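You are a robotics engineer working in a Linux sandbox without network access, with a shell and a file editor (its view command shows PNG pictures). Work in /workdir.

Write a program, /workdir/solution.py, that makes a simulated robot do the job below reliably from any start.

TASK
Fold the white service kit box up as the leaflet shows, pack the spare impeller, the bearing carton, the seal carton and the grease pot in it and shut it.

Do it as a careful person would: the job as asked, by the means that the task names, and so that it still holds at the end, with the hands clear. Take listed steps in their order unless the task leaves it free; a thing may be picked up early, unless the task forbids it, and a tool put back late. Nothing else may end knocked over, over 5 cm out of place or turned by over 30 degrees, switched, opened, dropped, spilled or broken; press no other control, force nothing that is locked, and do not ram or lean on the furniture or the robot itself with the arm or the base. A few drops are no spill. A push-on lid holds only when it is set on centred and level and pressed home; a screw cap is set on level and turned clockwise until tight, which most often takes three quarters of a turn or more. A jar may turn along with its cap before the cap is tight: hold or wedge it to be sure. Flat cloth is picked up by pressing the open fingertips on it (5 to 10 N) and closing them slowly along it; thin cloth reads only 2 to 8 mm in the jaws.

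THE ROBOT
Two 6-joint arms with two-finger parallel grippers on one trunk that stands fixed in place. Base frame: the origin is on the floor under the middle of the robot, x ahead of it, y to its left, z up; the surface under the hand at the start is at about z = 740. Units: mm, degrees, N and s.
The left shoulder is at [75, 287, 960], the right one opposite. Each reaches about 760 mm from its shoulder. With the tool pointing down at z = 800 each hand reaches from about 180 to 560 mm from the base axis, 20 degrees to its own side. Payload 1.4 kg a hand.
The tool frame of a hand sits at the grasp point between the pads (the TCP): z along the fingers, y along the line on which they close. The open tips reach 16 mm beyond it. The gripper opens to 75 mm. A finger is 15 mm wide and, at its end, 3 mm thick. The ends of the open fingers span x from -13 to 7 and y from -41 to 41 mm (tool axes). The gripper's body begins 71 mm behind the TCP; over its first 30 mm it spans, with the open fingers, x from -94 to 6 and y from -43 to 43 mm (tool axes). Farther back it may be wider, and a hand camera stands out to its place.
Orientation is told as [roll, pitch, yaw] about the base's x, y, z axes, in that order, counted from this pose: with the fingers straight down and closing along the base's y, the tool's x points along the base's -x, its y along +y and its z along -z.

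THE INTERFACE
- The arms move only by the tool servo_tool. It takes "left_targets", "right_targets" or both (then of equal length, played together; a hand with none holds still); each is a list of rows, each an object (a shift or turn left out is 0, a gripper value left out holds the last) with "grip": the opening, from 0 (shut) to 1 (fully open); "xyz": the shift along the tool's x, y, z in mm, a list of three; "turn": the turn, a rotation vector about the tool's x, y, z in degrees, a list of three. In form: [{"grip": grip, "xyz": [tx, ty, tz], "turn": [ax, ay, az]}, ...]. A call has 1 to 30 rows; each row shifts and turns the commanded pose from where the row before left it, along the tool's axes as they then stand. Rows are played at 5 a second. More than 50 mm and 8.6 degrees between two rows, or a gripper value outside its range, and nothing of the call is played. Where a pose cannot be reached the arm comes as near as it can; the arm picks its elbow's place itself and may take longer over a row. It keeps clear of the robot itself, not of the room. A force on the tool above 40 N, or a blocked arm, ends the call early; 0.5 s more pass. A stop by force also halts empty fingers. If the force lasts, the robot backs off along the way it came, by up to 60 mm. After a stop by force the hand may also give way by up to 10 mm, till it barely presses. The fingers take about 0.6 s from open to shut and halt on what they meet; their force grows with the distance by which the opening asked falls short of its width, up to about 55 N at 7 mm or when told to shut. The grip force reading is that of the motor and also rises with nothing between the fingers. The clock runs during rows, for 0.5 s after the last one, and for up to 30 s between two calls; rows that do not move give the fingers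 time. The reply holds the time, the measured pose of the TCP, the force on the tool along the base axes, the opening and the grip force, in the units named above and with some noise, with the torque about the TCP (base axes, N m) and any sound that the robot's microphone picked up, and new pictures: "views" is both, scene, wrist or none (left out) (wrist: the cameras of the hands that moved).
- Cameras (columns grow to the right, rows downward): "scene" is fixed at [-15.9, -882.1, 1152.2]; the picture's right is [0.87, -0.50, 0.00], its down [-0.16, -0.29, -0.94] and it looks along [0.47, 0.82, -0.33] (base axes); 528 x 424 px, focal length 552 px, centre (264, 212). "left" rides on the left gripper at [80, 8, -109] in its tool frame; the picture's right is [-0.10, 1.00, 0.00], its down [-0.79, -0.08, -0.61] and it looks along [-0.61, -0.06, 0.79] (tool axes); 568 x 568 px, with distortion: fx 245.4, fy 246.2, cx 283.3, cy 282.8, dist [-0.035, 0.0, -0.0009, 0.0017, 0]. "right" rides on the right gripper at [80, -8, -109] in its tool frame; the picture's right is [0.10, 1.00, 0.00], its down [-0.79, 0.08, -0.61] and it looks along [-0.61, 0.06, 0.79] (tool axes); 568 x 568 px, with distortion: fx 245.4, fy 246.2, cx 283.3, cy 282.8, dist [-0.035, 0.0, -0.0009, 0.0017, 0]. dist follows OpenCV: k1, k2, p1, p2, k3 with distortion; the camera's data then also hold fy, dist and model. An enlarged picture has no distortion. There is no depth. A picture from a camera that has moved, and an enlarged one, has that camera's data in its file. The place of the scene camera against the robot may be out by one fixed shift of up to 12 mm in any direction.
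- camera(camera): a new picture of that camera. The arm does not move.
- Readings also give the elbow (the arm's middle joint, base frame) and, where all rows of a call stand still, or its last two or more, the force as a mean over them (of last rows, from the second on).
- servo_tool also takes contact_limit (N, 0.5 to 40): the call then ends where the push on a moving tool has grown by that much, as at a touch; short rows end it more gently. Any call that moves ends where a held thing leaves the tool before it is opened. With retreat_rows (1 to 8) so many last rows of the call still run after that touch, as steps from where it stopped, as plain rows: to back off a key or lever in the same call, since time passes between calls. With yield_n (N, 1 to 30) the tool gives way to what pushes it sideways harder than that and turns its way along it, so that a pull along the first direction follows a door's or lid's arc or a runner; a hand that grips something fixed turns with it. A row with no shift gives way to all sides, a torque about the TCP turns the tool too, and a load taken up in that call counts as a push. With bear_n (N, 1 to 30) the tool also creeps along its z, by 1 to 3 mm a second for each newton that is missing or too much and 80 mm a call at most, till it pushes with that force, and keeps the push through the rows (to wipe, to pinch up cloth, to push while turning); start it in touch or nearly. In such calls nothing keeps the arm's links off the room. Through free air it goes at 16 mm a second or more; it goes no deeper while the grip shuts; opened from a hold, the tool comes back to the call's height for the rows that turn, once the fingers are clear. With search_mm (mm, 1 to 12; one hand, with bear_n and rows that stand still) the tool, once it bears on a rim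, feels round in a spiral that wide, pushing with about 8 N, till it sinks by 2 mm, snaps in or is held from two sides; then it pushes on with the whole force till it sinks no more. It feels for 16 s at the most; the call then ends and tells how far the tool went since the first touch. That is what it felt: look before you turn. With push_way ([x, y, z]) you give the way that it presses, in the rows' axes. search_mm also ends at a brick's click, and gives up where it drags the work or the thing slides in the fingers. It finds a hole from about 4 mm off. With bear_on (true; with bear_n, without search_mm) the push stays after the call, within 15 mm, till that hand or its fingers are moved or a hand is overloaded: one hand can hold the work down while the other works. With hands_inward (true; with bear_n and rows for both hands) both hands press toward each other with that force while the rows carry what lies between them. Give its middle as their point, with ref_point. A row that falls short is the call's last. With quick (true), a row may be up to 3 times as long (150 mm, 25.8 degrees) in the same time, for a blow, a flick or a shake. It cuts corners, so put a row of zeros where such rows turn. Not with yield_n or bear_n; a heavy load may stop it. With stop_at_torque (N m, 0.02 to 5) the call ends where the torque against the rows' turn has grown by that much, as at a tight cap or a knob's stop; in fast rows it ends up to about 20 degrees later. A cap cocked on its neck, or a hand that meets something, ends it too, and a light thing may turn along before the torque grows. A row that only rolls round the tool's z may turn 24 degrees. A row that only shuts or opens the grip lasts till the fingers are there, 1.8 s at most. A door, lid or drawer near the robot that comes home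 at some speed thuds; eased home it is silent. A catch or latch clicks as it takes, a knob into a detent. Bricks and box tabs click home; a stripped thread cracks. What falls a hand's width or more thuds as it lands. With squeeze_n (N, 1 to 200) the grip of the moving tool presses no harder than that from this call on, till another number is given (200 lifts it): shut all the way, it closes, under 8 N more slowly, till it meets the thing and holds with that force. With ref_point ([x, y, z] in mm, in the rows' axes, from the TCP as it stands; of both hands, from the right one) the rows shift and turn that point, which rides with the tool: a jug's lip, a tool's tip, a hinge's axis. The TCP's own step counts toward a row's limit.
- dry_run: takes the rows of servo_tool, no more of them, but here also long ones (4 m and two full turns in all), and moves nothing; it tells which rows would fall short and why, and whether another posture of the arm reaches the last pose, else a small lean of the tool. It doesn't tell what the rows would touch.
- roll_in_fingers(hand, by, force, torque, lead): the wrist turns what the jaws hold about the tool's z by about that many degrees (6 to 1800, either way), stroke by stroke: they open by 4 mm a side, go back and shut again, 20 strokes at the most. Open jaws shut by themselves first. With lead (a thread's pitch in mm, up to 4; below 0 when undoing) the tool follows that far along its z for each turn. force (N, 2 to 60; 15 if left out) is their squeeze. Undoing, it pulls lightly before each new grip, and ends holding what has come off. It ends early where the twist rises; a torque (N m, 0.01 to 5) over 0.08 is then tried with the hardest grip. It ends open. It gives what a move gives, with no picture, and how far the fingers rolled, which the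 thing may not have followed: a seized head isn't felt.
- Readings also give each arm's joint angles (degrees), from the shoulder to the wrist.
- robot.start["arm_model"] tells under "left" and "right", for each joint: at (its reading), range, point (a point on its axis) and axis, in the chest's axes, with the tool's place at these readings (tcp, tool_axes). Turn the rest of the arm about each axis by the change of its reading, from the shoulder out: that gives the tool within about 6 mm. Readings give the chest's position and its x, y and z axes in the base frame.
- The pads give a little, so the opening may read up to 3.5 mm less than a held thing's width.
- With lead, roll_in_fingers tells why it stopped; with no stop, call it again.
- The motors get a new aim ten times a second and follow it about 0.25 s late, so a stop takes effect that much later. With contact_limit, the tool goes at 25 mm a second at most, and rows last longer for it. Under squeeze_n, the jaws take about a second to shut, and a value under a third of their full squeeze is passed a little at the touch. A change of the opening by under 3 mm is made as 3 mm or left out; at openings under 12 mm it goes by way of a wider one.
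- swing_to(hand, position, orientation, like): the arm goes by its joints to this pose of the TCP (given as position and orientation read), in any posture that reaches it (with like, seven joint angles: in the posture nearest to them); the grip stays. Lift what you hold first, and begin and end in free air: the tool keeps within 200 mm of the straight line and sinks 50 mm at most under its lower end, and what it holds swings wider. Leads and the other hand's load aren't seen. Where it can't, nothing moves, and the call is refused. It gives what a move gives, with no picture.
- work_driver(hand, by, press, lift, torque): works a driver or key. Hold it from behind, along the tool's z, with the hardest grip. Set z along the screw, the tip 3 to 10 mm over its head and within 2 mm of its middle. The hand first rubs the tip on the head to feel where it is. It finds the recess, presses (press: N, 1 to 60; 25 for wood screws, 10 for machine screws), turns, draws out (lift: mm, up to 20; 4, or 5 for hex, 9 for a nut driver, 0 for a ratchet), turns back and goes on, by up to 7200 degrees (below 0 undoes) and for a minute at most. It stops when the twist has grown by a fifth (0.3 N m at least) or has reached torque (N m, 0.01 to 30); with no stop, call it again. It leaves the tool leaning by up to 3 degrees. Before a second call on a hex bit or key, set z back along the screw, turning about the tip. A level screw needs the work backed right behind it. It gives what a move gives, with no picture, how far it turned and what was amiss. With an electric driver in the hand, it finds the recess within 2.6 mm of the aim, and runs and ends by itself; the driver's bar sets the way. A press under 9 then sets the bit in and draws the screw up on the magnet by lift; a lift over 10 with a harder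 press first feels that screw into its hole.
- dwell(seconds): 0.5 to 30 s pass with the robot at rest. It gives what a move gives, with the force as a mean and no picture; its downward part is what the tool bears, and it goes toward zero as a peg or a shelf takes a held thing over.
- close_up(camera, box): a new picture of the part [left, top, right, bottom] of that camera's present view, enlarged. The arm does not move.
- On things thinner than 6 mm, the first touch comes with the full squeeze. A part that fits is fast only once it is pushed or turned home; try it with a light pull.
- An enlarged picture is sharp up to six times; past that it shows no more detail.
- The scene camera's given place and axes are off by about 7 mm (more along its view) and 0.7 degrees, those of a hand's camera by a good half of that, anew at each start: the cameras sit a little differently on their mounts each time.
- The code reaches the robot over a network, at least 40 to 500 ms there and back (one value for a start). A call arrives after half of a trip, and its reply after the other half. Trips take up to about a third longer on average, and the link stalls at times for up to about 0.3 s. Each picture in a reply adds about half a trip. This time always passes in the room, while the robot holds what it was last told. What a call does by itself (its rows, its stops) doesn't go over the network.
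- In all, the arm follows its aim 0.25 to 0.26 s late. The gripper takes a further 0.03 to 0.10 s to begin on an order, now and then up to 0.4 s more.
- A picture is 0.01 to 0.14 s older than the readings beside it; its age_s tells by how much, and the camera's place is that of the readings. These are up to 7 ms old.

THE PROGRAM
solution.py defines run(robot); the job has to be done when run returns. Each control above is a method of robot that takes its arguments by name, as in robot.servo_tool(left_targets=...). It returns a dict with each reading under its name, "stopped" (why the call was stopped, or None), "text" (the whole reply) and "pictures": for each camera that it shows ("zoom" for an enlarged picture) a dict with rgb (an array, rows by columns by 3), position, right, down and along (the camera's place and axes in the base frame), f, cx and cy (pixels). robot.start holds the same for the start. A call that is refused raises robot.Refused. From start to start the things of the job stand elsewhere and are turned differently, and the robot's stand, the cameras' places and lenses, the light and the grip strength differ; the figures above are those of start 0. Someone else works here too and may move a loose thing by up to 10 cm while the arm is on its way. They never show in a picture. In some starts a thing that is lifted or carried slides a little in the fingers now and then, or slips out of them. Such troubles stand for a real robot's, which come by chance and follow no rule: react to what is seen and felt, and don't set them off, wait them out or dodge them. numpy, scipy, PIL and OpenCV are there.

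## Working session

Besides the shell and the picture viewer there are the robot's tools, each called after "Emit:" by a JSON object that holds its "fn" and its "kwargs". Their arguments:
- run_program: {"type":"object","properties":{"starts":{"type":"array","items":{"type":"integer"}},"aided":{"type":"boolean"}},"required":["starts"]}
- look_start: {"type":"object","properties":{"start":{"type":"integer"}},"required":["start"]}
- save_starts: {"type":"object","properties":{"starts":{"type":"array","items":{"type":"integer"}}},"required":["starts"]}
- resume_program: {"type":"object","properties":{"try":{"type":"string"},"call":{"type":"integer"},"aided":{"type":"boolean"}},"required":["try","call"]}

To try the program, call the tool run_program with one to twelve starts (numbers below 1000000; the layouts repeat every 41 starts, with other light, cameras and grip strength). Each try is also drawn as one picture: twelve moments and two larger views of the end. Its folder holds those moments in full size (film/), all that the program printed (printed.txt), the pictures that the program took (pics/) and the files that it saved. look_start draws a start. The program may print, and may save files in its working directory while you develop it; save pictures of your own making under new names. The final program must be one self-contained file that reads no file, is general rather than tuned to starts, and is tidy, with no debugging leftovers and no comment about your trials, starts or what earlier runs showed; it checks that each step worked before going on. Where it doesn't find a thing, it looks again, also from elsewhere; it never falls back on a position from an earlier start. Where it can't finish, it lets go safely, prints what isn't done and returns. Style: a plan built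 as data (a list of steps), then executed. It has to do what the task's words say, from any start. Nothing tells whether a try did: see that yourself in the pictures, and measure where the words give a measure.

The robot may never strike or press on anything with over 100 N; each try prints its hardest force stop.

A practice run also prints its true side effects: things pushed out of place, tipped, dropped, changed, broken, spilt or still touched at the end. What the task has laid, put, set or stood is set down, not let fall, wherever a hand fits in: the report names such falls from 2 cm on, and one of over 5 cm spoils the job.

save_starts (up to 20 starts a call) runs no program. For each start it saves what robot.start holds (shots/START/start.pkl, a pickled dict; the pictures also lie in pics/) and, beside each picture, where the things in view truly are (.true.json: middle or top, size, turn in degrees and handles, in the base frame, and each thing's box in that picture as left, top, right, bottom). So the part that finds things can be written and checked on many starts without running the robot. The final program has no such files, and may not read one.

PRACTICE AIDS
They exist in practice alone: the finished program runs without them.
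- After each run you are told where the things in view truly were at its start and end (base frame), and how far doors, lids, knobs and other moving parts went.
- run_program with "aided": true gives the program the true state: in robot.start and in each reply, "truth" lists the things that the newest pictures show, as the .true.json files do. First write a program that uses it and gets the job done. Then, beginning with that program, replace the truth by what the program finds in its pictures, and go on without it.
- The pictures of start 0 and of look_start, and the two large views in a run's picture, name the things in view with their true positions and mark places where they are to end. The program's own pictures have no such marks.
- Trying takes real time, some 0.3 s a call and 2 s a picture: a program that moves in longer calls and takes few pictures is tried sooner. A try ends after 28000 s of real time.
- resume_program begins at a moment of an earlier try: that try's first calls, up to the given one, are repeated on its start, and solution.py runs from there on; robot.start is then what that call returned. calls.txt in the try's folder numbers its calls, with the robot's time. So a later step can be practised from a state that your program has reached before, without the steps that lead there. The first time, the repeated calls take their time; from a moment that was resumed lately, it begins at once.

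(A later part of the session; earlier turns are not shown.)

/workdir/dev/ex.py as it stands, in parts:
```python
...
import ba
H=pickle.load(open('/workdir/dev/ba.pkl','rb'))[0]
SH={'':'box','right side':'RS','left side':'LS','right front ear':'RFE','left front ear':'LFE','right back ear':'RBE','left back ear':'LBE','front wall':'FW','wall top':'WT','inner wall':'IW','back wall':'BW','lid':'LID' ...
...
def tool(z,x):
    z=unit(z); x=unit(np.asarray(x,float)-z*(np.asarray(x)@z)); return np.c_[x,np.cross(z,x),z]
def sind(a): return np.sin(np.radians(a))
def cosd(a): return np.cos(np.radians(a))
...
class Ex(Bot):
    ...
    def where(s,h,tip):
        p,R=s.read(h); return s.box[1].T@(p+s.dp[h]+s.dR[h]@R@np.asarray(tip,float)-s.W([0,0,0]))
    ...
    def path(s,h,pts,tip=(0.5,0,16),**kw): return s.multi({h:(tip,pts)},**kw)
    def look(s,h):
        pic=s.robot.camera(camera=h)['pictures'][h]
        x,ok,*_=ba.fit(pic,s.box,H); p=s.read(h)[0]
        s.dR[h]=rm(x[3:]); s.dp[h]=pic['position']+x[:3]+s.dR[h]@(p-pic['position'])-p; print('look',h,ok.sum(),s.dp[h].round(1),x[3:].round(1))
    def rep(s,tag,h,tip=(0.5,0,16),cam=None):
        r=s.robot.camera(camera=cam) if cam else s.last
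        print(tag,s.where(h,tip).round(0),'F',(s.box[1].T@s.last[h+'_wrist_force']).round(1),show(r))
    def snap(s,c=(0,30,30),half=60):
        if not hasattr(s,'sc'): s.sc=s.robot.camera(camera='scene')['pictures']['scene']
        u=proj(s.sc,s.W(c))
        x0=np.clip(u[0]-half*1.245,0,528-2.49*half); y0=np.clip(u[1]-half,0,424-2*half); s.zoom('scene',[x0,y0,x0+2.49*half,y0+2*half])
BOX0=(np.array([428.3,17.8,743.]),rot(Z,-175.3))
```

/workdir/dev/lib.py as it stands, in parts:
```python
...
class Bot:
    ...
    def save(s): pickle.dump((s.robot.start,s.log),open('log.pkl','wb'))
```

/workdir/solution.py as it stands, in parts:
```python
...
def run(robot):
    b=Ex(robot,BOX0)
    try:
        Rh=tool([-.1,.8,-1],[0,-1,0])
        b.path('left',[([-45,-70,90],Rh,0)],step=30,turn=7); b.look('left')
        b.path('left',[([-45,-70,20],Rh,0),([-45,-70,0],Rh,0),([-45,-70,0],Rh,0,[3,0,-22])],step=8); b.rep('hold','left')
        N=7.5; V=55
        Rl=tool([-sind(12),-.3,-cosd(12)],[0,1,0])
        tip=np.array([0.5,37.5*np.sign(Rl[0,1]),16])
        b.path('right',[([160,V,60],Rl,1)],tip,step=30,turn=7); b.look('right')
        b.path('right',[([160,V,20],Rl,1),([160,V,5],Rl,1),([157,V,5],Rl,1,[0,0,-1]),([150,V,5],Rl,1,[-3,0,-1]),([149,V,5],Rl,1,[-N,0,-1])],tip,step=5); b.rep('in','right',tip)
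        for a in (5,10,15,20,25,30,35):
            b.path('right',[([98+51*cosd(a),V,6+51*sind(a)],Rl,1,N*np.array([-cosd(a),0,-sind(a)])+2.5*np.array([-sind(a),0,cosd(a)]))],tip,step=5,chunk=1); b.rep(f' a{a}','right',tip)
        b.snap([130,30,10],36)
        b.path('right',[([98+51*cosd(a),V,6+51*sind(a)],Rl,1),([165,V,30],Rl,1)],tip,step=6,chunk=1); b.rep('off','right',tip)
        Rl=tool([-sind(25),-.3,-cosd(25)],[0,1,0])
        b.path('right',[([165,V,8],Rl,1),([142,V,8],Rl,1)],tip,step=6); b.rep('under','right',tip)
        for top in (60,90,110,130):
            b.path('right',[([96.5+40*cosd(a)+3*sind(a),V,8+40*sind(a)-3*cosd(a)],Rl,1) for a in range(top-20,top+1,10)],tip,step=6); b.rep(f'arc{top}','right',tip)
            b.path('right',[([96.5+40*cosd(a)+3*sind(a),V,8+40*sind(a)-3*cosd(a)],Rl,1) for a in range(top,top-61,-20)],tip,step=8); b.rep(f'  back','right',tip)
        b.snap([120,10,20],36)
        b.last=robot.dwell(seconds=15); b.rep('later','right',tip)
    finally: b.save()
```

Emit:
{"fn": "run_program", "kwargs": {"starts": [0], "aided": true}}

```text
start 0: the program ran to its end; ended at 72 s after 47 calls; force stops 0; side effects: sk box is still touched; picture: runs/013_start0/film.png
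truly, at the start (base frame, mm): white service kit box middle [428.0, 18.0, 741.0], turned -175.0 degrees; spare impeller middle [639.0, 179.0, 749.0], turned 109.0 degrees; white service kit box inside top [428.0, 16.0, 743.0], turned -175.0 degrees; bearing carton middle [424.0, 270.0, 748.0], turned -92.0 degrees; seal carton middle [508.0, -498.0, 749.0], turned -111.0 degrees; grease pot middle [302.0, -366.0, 749.0], turned -155.0 degrees; white service kit box right lid wing middle [334.0, -213.0, 741.0], turned to 0.0 degrees (shut 90.0, open 0.0); white service kit box lid middle [446.0, -201.0, 741.0], turned to 0.0 degrees (shut 90.0, open 0.0); white service kit box lid flap middle [454.0, -303.0, 741.0], turned to 0.0 degrees (shut 90.0, open 0.0); white service kit box right back ear middle [315.0, -104.0, 741.0], turned to 0.0 degrees (shut 90.0, open 0.0); white service kit box right front ear middle [297.0, 120.0, 741.0], turned to -0.0 degrees (shut 90.0, open 0.0); white service kit box back wall middle [437.0, -94.0, 741.0], turned to -0.0 degrees (shut 90.0, open 0.0); white service kit box right side middle [306.0, 8.0, 741.0], turned to 0.0 degrees (shut 90.0, open 0.0); white service kit box left lid wing middle [557.0, -195.0, 741.0], turned to 0.0 degrees (shut 90.0, open 0.0); white service kit box front wall middle [419.0, 130.0, 741.0], turned to -0.0 degrees (shut 90.0, open 0.0); white service kit box wall top middle [416.0, 158.0, 741.0], turned to -0.0 degrees (shut 90.0, open 0.0)
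truly, at the end (base frame, mm): white service kit box middle [429.0, 17.0, 741.0], turned -175.0 degrees; spare impeller middle [639.0, 179.0, 749.0], turned 109.0 degrees; white service kit box inside top [429.0, 15.0, 743.0], turned -175.0 degrees; bearing carton middle [424.0, 270.0, 748.0], turned -92.0 degrees; seal carton middle [508.0, -498.0, 749.0], turned -111.0 degrees; grease pot middle [302.0, -366.0, 749.0], turned -155.0 degrees; white service kit box front wall middle [418.0, 129.0, 742.0], turned to 0.2 degrees (shut 90.0, open 0.0); white service kit box wall top middle [416.0, 157.0, 742.0], turned to -0.0 degrees (shut 90.0, open 0.0); white service kit box left front ear middle [540.0, 140.0, 742.0], turned to 0.1 degrees (shut 90.0, open 0.0); white service kit box right side middle [307.0, 5.0, 742.0], turned to 0.0 degrees (shut 90.0, open 0.0); white service kit box inner wall middle [413.0, 186.0, 742.0], turned to -0.0 degrees (shut 90.0, open 0.0); white service kit box right back ear middle [318.0, -106.0, 742.0], turned to 0.1 degrees (shut 90.0, open 0.0); white service kit box left side middle [551.0, 28.0, 742.0], turned to 0.0 degrees (shut 90.0, open 0.0); white service kit box back wall middle [440.0, -95.0, 742.0], turned to -0.0 degrees (shut 90.0, open 0.0); white service kit box right front ear middle [297.0, 117.0, 742.0], turned to 0.1 degrees (shut 90.0, open 0.0); white service kit box right lid wing middle [339.0, -215.0, 742.0], turned to -0.0 degrees (shut 90.0, open 0.0)
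truly, parts that move: white service kit box right lid wing turns from 90 (shut) to 0 (open) degrees: 0 at the start, 0 to 0 on the way, -0 at the end; white service kit box lid turns from 90 (shut) to 0 (open) degrees: 0 at the start, 0 to 0 on the way, -0 at the end; white service kit box lid flap turns from 90 (shut) to 0 (open) degrees: 0 at the start, 0 to 0 on the way, 0 at the end; white service kit box right back ear turns from 90 (shut) to 0 (open) degrees: 0 at the start, 0 to 0.1 on the way, 0.1 at the end; white service kit box right front ear turns from 90 (shut) to 0 (open) degrees: -0 at the start, -0 to 0.1 on the way, 0.1 at the end; white service kit box back wall turns from 90 (shut) to 0 (open) degrees: -0 at the start, -0.1 to -0 on the way, -0 at the end; white service kit box right side turns from 90 (shut) to 0 (open) degrees: 0 at the start, 0 to 5.6 on the way, 0 at the end; white service kit box left lid wing turns from 90 (shut) to 0 (open) degrees: 0 at the start, 0 to 0 on the way, 0 at the end
look left 166 [ 2.1 -5.3 -1.8] [ 0.5 -1.8 -1.9]
hold [-33. -71.  -8.] F [-0.7 -2.2 25.2] box=(428, 18, 741, -175, 0)
look right 122 [ -2.7 -17.4  -0.2] [ 0.2  2.  -2.4]
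in [146.  56.   7.] F [8.  1.7 1.6] box=(428, 18, 741, -175, 0)
 a5 [145.  56.  11.] F [ 6.5  1.3 -1.7] RS=3 box=(428, 17, 741, -175, 0)
 a10 [144.  56.  13.] F [ 6.6  0.2 -4. ] RS=6 box=(429, 17, 742, -175, 0)
 a15 [123.  50.  24.] F [ 1.5 -0.4 -2.3] box=(429, 17, 741, -175, 0)
 a20 [91. 34. 47.] F [ 0.1 -0.2 -0.3] box=(429, 17, 741, -175, 0)
 a25 [92. 37. 47.] F [ 0.3 -0.4 -1.6] box=(429, 17, 741, -175, 0)
 a30 [91. 39. 48.] F [ 0.4  0.7 -1.6] box=(429, 17, 741, -175, 0)
 a35 [91. 39. 51.] F [-0.  -0.1 -1.4] box=(429, 17, 741, -175, 0)
off [164.  55.  30.] F [-2.7 -1.5 -0.6] box=(429, 17, 741, -175, 0)
under [168.  60.   7.] F [ 7.9  3.3 12.2] box=(429, 17, 741, -175, 0)
arc60 [120.  51.  41.] F [ 0.2 -0.1 -2.5] box=(429, 17, 741, -175, 0)
  back [137.  56.  10.] F [1.6 2.4 8.6] box=(429, 17, 741, -175, 0)
arc90 [100.  52.  48.] F [1.1 2.5 0.7] box=(429, 17, 741, -175, 0)
  back [134.  55.  24.] F [-0.3 -0.8  1.3] box=(429, 17, 741, -175, 0)
arc110 [87. 53. 46.] F [1.  0.3 0.7] box=(429, 17, 741, -175, 0)
  back [125.  56.  35.] F [-0.1 -0.9 -0.7] box=(429, 17, 741, -175, 0)
arc130 [75. 53. 39.] F [ 1.5  1.2 -0.4] box=(429, 17, 741, -175, 0)
  back [114.  55.  44.] F [-1.3 -0.7 -1.4] box=(429, 17, 741, -175, 0)
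later [114.  54.  45.] F [-1.2 -0.3  0.4] box=(429, 17, 741, -175, 0)
```

```bash
cd /workdir
cd dev; cat > e8.py <<'EOF'
import sys; sys.path.insert(0,'/workdir/dev')
from ex import *
def run(robot):
    b=Ex(robot,BOX0)
    try:
        Rh=tool([-.2,-.3,-1],[.5,1,0])
        b.path('right',[([40,50,90],Rh,0)],step=30,turn=7); b.look('right')
        b.path('right',[([40,50,20],Rh,0),([40,50,3],Rh,0),([40,50,3],Rh,0,[0,0,-16])],step=8); b.rep('hold','right')
        N=6; U=118; h='left'
        Rl=tool([0,sind(10),-cosd(10)],[1,0,0])
        tip=np.array([0.5,-37.5*np.sign(Rl[1,1]),16])
        b.path(h,[([U,-155,70],Rl,1)],tip,step=30,turn=7); b.look(h)
        b.path(h,[([U,-155,20],Rl,1),([U,-155,3],Rl,1),([U,-152,0],Rl,1,[0,0,-1]),([U,-143,0],Rl,1,[0,2,-1]),([U,-142,0],Rl,1,[0,N,-1])],tip,step=5); b.rep('in',h,tip)
        z0=b.where(h,tip)[2]
        for a in (4,8,12,16,20,25,30,35,40):
            b.path(h,[([U,-83-59*cosd(a),z0+59*sind(a)],Rl,1,N*np.array([0,cosd(a),-sind(a)])+min(a/8,1)*np.array([0,sind(a),cosd(a)]))],tip,step=5,chunk=1); b.rep(f' a{a}',h,tip)
        b.snap([118,-100,10],36)
        b.path(h,[([U,-83-59*cosd(a),z0+59*sind(a)],Rl,1),([U,-160,30],Rl,1)],tip,step=6,chunk=1); b.rep('off',h,tip)
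        Rl=tool([0,sind(25),-cosd(25)],[1,0,0])
        b.path(h,[([U,-160,z0+5],Rl,1),([U,-138,z0+5],Rl,1)],tip,step=6); b.rep('under',h,tip)
        for top in (60,90,110,130):
            arc=lambda a:([U,-83-45*cosd(a)-3*sind(a),z0+2+45*sind(a)-3*cosd(a)],Rl,1)
            b.path(h,[arc(a) for a in range(top-20,top+1,10)],tip,step=6); b.rep(f'arc{top}',h,tip)
            b.path(h,[arc(a) for a in range(top,max(10,top-81),-20)],tip,step=8); b.rep(f'  back',h,tip)
        b.snap([118,-100,20],36)
        b.last=robot.dwell(seconds=15); b.rep('later',h,tip)
    finally: b.save()
EOF
cp e8.py ../solution.py
```

```text
(no output)
```

Emit:
{"fn": "run_program", "kwargs": {"starts": [0], "aided": true}}

```text
start 0: the program crashed; ended at 50 s after 45 calls; force stops 0; side effects: sk box is still touched; picture: runs/014_start0/film.png
truly, at the start (base frame, mm): white service kit box middle [428.0, 18.0, 741.0], turned -175.0 degrees; spare impeller middle [639.0, 179.0, 749.0], turned 109.0 degrees; white service kit box inside top [428.0, 16.0, 743.0], turned -175.0 degrees; bearing carton middle [424.0, 270.0, 748.0], turned -92.0 degrees; seal carton middle [508.0, -498.0, 749.0], turned -111.0 degrees; grease pot middle [302.0, -366.0, 749.0], turned -155.0 degrees; white service kit box right lid wing middle [334.0, -213.0, 741.0], turned to 0.0 degrees (shut 90.0, open 0.0); white service kit box lid middle [446.0, -201.0, 741.0], turned to 0.0 degrees (shut 90.0, open 0.0); white service kit box lid flap middle [454.0, -303.0, 741.0], turned to 0.0 degrees (shut 90.0, open 0.0); white service kit box right back ear middle [315.0, -104.0, 741.0], turned to 0.0 degrees (shut 90.0, open 0.0); white service kit box right front ear middle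 [297.0, 120.0, 741.0], turned to -0.0 degrees (shut 90.0, open 0.0); white service kit box back wall middle [437.0, -94.0, 741.0], turned to -0.0 degrees (shut 90.0, open 0.0); white service kit box right side middle [306.0, 8.0, 741.0], turned to 0.0 degrees (shut 90.0, open 0.0); white service kit box left lid wing middle [557.0, -195.0, 741.0], turned to 0.0 degrees (shut 90.0, open 0.0); white service kit box front wall middle [419.0, 130.0, 741.0], turned to -0.0 degrees (shut 90.0, open 0.0); white service kit box wall top middle [416.0, 158.0, 741.0], turned to -0.0 degrees (shut 90.0, open 0.0)
truly, at the end (base frame, mm): white service kit box middle [428.0, 18.0, 741.0], turned -175.0 degrees; spare impeller middle [639.0, 179.0, 749.0], turned 109.0 degrees; bearing carton middle [424.0, 270.0, 748.0], turned -92.0 degrees; seal carton middle [508.0, -498.0, 749.0], turned -111.0 degrees; grease pot middle [302.0, -366.0, 749.0], turned -155.0 degrees; white service kit box right front ear middle [297.0, 120.0, 742.0], turned to -0.0 degrees (shut 90.0, open 0.0); white service kit box back wall middle [437.0, -94.0, 741.0], turned to 0.1 degrees (shut 90.0, open 0.0); white service kit box right side middle [306.0, 8.0, 742.0], turned to 0.1 degrees (shut 90.0, open 0.0); white service kit box right back ear middle [315.0, -104.0, 742.0], turned to 0.1 degrees (shut 90.0, open 0.0); white service kit box front wall middle [419.0, 130.0, 742.0], turned to -0.0 degrees (shut 90.0, open 0.0); white service kit box wall top middle [416.0, 158.0, 742.0], turned to -0.0 degrees (shut 90.0, open 0.0); white service kit box inner wall middle [414.0, 187.0, 742.0], turned to -0.0 degrees (shut 90.0, open 0.0); white service kit box left side middle [550.0, 28.0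, 742.0], turned to 0.0 degrees (shut 90.0, open 0.0); white service kit box left back ear middle [559.0, -84.0, 742.0], turned to 0.1 degrees (shut 90.0, open 0.0); white service kit box lid middle [446.0, -201.0, 742.0], turned to -0.1 degrees (shut 90.0, open 0.0); white service kit box right lid wing middle [334.0, -213.0, 741.0], turned to 0.0 degrees (shut 90.0, open 0.0)
truly, parts that move: white service kit box right lid wing turns from 90 (shut) to 0 (open) degrees: 0 at the start, 0 to 0 on the way, 0 at the end; white service kit box lid turns from 90 (shut) to 0 (open) degrees: 0 at the start, -0.1 to 0 on the way, -0.1 at the end; white service kit box lid flap turns from 90 (shut) to 0 (open) degrees: 0 at the start, 0 to 0 on the way, 0 at the end; white service kit box right back ear turns from 90 (shut) to 0 (open) degrees: 0 at the start, 0 to 0.1 on the way, 0.1 at the end; white service kit box right front ear turns from 90 (shut) to 0 (open) degrees: -0 at the start, -0 to -0 on the way, -0 at the end; white service kit box back wall turns from 90 (shut) to 0 (open) degrees: -0 at the start, -0 to 0.1 on the way, 0.1 at the end; white service kit box right side turns from 90 (shut) to 0 (open) degrees: 0 at the start, 0 to 0.1 on the way, 0.1 at the end; white service kit box left lid wing turns from 90 (shut) to 0 (open) degrees: 0 at the start, 0 to 0 on the way, 0 at the end
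4.] F [ 0.7  0.5 22.5] box=(428, 18, 741, -175, 0)
look left 137 [ 0.9  1.7 -3.6] [ 0.5 -0.7 -2.3]
in [ 108. -116.    6.] F [ 1.3 -1.8  0.5] box=(428, 18, 741, -175, 0)
 a4 [ 102. -110.   18.] F [-0.3 -0.5 -1. ] box=(428, 18, 741, -175, 0)
 a8 [ 103. -109.   21.] F [-0.1 -0.1 -0.2] box=(428, 18, 741, -175, 0)
 a12 [ 103. -109.   25.] F [-0.1 -0.9 -1. ] box=(428, 18, 741, -175, 0)
 a16 [ 103. -109.   28.] F [-0.  -0.6 -1.3] box=(428, 18, 741, -175, 0)
 a20 [ 102. -107.   32.] F [ 0.4 -0.7 -0.9] box=(428, 18, 741, -175, 0)
 a25 [ 104. -106.   36.] F [-0.1 -0.7 -1.4] box=(428, 18, 741, -175, 0)
 a30 [ 106. -104.   38.] F [-0.3 -0.2 -1.3] box=(428, 18, 741, -175, 0)
 a35 [ 107. -102.   42.] F [-0.2 -0.5 -0.3] box=(428, 18, 741, -175, 0)
 a40 [ 106. -100.   47.] F [ 0.1 -1.3 -0.5] box=(428, 18, 741, -175, 0)
off [ 118. -158.   31.] F [-1.6  1.3 -1.4] box=(428, 18, 741, -175, 0)
under [ 114. -139.   11.] F [ 0.8 -1.7  1.2] box=(428, 18, 741, -175, 0)
arc60 [ 117. -109.   47.] F [ 0.4  0.6 -1.3] box=(428, 18, 741, -175, 0)
  back [ 121. -127.   19.] F [-0.3  0.3  0.4] box=(428, 18, 741, -175, 0)
arc90 [117. -88.  53.] F [ 2.5 -0.3  0.2] box=(428, 18, 741, -175, 0)
  back [ 120. -123.   27.] F [0.7 0.8 0.7] box=(428, 18, 741, -175, 0)
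Traceback (most recent call last):
  File "solution.py", line 23, in run
    b.path(h,[arc(a) for a in range(top-20,top+1,10)],tip,step=6); b.rep(f'arc{top}',h,tip)
    ~~~~~~^^^^^^^^^^^^^^^^^^^^^^^^^^^^^^^^^^^^^^^^^^^^^^^^^^^^^^^
  File "/workdir/dev/ex.py", line 49, in path
    def path(s,h,pts,tip=(0.5,0,16),**kw): return s.multi({h:(tip,pts)},**kw)
                                                  ~~~~~~~^^^^^^^^^^^^^^^^^^^^
  File "/workdir/dev/ex.py", line 48, in multi
    kw.setdefault('pad',0); r=s.play(out,step=49,turn=8.5,**kw); s.seen.update(angles(r)); return r
                              ~~~~~~^^^^^^^^^^^^^^^^^^^^^^^^^^^
  File "/workdir/dev/lib.py", line 70, in play
    if 'short' in d: raise RuntimeError(d)
                     ^^^^^^^^^^^^^^^^^^^^^
RuntimeError: left hand would fall short: row 11, 12 (row 11: the arm would meet the other arm; short by 6.0 mm and 1.0 degrees; no clear posture reaches the last pose from here; it does with the tool turned by [-15.0, -2.0, 0.0] degrees about the base axes)
```

```bash
cd /workdir; ls dev runs; cat dev/lib.py
```

```text
dev:
__pycache__
ba.pkl
ba.py
cal.py
e1.py
e2.py
e3.py
e4.py
e5.py
e6.py
e7.py
e8.py
ex.py
kin.py
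lib.py
mont.py
t1.py
t2.py
t3.py
t4.py
t5.py

runs:
003_start2
004_start0
005_start0
006_start0
007_start0
008_start0
009_start0
010_start0
011_start0
012_start0
013_start0
014_start0
import numpy as np, pickle, cv2, time
from scipy.spatial.transform import Rotation as Ro
np.set_printoptions(precision=2,suppress=True,linewidth=170)
R0=np.diag([-1.,1,-1])
HANDS=('left','right')
def rpy(r): return Ro.from_euler('xyz',r,degrees=True).as_matrix()@R0
def rot(ax,deg):
    ax=np.asarray(ax,float); x,y,z=ax/np.linalg.norm(ax); a=np.radians(deg); c,s=np.cos(a),np.sin(a); C=1-c
    return np.array([[c+x*x*C,x*y*C-z*s,x*z*C+y*s],[y*x*C+z*s,c+y*y*C,y*z*C-x*s],[z*x*C-y*s,z*y*C+x*s,c+z*z*C]])
X,Y,Z=np.eye(3)
def rv(R): return np.degrees(Ro.from_matrix(R).as_rotvec())
def rm(v): return Ro.from_rotvec(np.radians(v)).as_matrix()
def unit(v): v=np.asarray(v,float); return v/np.linalg.norm(v)
LIM=np.array([[-148,173],[-88,118],[2,175],[-88,88],[2,178],[-118,118.]])
WR=np.array([44,0,166.3]); L1=264.; L2=np.hypot(245,60); A2=np.degrees(np.arctan2(60,245))
def sgn(h): return 1 if h=='right' else -1
def fk(h,q,full=False):
    s=sgn(h); b=np.array([60,-300.*s,960]); R1=rot(Z,s*q[0]); p2=b+R1@[20,0,0]
    R2=R1@rot(Y,q[1]); p3=p2+R2@[0,0,L1]; R3=R2@rot(Y,q[2]-90); p4=p3+R3@[245,0,60]
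    R4=R3@rot(Y,q[3]-90); w=p4+R4@[0,0,-74]; R5=R4@rot(X,-s*(q[4]-90)); R=R5@rot(Z,-s*q[5])@R0
    p=w+R@WR
    if full: return p,R,np.array([s*Z,R1@Y,R1@Y,R1@Y,-s*R4@X,-s*R5@Z]),np.array([b,p2,p3,p4,w,w])
    return p,R
def ik(h,p,R):
    s=sgn(h); w=p-R@WR-np.array([60,-300.*s,960]); a=np.degrees(np.arctan2(w[1],w[0]))
    M=rot(Z,-a)@R@R0
    rx=-np.degrees(np.arcsin(np.clip(M[1,2],-1,1))); ry=np.degrees(np.arctan2(M[0,2],M[2,2])); rz=np.degrees(np.arctan2(M[1,0],M[1,1]))
    r=np.hypot(w[0],w[1])-20+74*np.sin(np.radians(ry)); z=w[2]+74*np.cos(np.radians(ry)); d=np.hypot(r,z)
    c=(d*d-L1*L1-L2*L2)/(2*L1*L2)
    if abs(c)>1: return None
    e=np.arccos(c); q2=np.degrees(np.arctan2(r,z)-np.arctan2(L2*np.sin(e),L1+L2*np.cos(e))); q3=np.degrees(e)+A2
    return np.array([s*a,q2,q3,ry-q2-q3+180,90-s*rx,-s*rz])
def margin(h,p,R):
    q=ik(h,np.asarray(p,float),R)
    if q is None: return -99.
    return min((q-LIM[:,0]).min(),(LIM[:,1]-q).min(),q[2]-A2-12)
def Q(r,h): return np.array(r[h+'_joint angles'])[[0,1,3,4,5,6]]
def proj(pic,P):
    d=np.asarray(P,float)-pic['position']; z=d@pic['along']; x=d@pic['right']/z;y=d@pic['down']/z
    if 'dist' in pic:
        k1,k2,p1,p2,k3=pic['dist']; r2=x*x+y*y; g=1+k1*r2+k2*r2*r2
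        x,y=x*g+2*p1*x*y+p2*(r2+2*x*x),y*g+p1*(r2+2*y*y)+2*p2*x*y
    return np.stack([pic['f']*x+pic['cx'],pic.get('fy',pic['f'])*y+pic['cy']],-1)
class Bot:
    def __init__(s,robot):
        s.robot=robot; s.last=robot.start; s.log=[]
        s.cmd={h:(np.array(s.last[h+'_position']),rpy(s.last[h+'_orientation'])) for h in HANDS}
    def read(s,h): return np.array(s.last[h+'_position']),rpy(s.last[h+'_orientation'])
    def play(s,paths,step=30,turn=8,pad=1,views='none',**kw):
        """paths: hand -> list of (p,R,grip)"""
        n=len(next(iter(paths.values()))); rows={h:[] for h in paths}
        for i in range(n):
            m=1
            for h,w in paths.items():
                p0,Ra=s.cmd[h]; m=max(m,np.linalg.norm(w[i][0]-p0)/step,np.linalg.norm(rv(Ra.T@w[i][1]))/turn)
            m=int(np.ceil(m-1e-6))
            for h,w in paths.items():
                p0,Ra=s.cmd[h]; p,R,g=w[i]; p=np.asarray(p,float); d=rv(Ra.T@R)/m
                for k in range(m):
                    row={'xyz':(Ra.T@(p-p0)/m).tolist(),'turn':d.tolist()}; Ra=Ra@rm(d)
                    if margin(h,p0+(p-p0)*(k+1)/m,Ra)<0: raise RuntimeError(f'unreachable {h} {p0+(p-p0)*(k+1)/m} {ik(h,p0+(p-p0)*(k+1)/m,Ra)}')
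                    if g is not None and k==0: row['grip']=float(g)
                    rows[h].append(row)
                s.cmd[h]=(p,R)
        for h in rows: rows[h]+=[{'xyz':[0,0,0]}]*pad
        N=len(next(iter(rows.values())))
        C=kw.pop('chunk',30)
        for a in range(0,N,C):
            d='' if C<30 else s.robot.dry_run(**{h+'_targets':w[a:a+C] for h,w in rows.items()})['text']
            if 'short' in d: raise RuntimeError(d)
            r=s.robot.servo_tool(**{h+'_targets':w[a:a+C] for h,w in rows.items()},views=views if a+C>=N else 'none',**kw)
            s.last=r; s.log.append((dict(s.cmd),r))
            odd=[k+': '+str(r[k]) for k in r if not k.startswith(('left_','right_','chest','left joints','right joints','stops so far')) and k not in ('text','time','truth','pictures','stopped')]
            if r['stopped'] or odd: print('ODD',r['time'],odd)
            if r['stopped']: raise RuntimeError('stopped')
        return r
    def go(s,h,p,R,g=None,**kw): return s.play({h:[(np.asarray(p,float),R,g)]},**kw)
    def zoom(s,cam,box):
        r=s.robot.close_up(camera=cam,box=[int(round(b)) for b in box]); s.log.append((dict(s.cmd),dict(s.last,pictures=r['pictures'],zoom=cam))); return r['pictures']['zoom']
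    def save(s): pickle.dump((s.robot.start,s.log),open('log.pkl','wb'))
```

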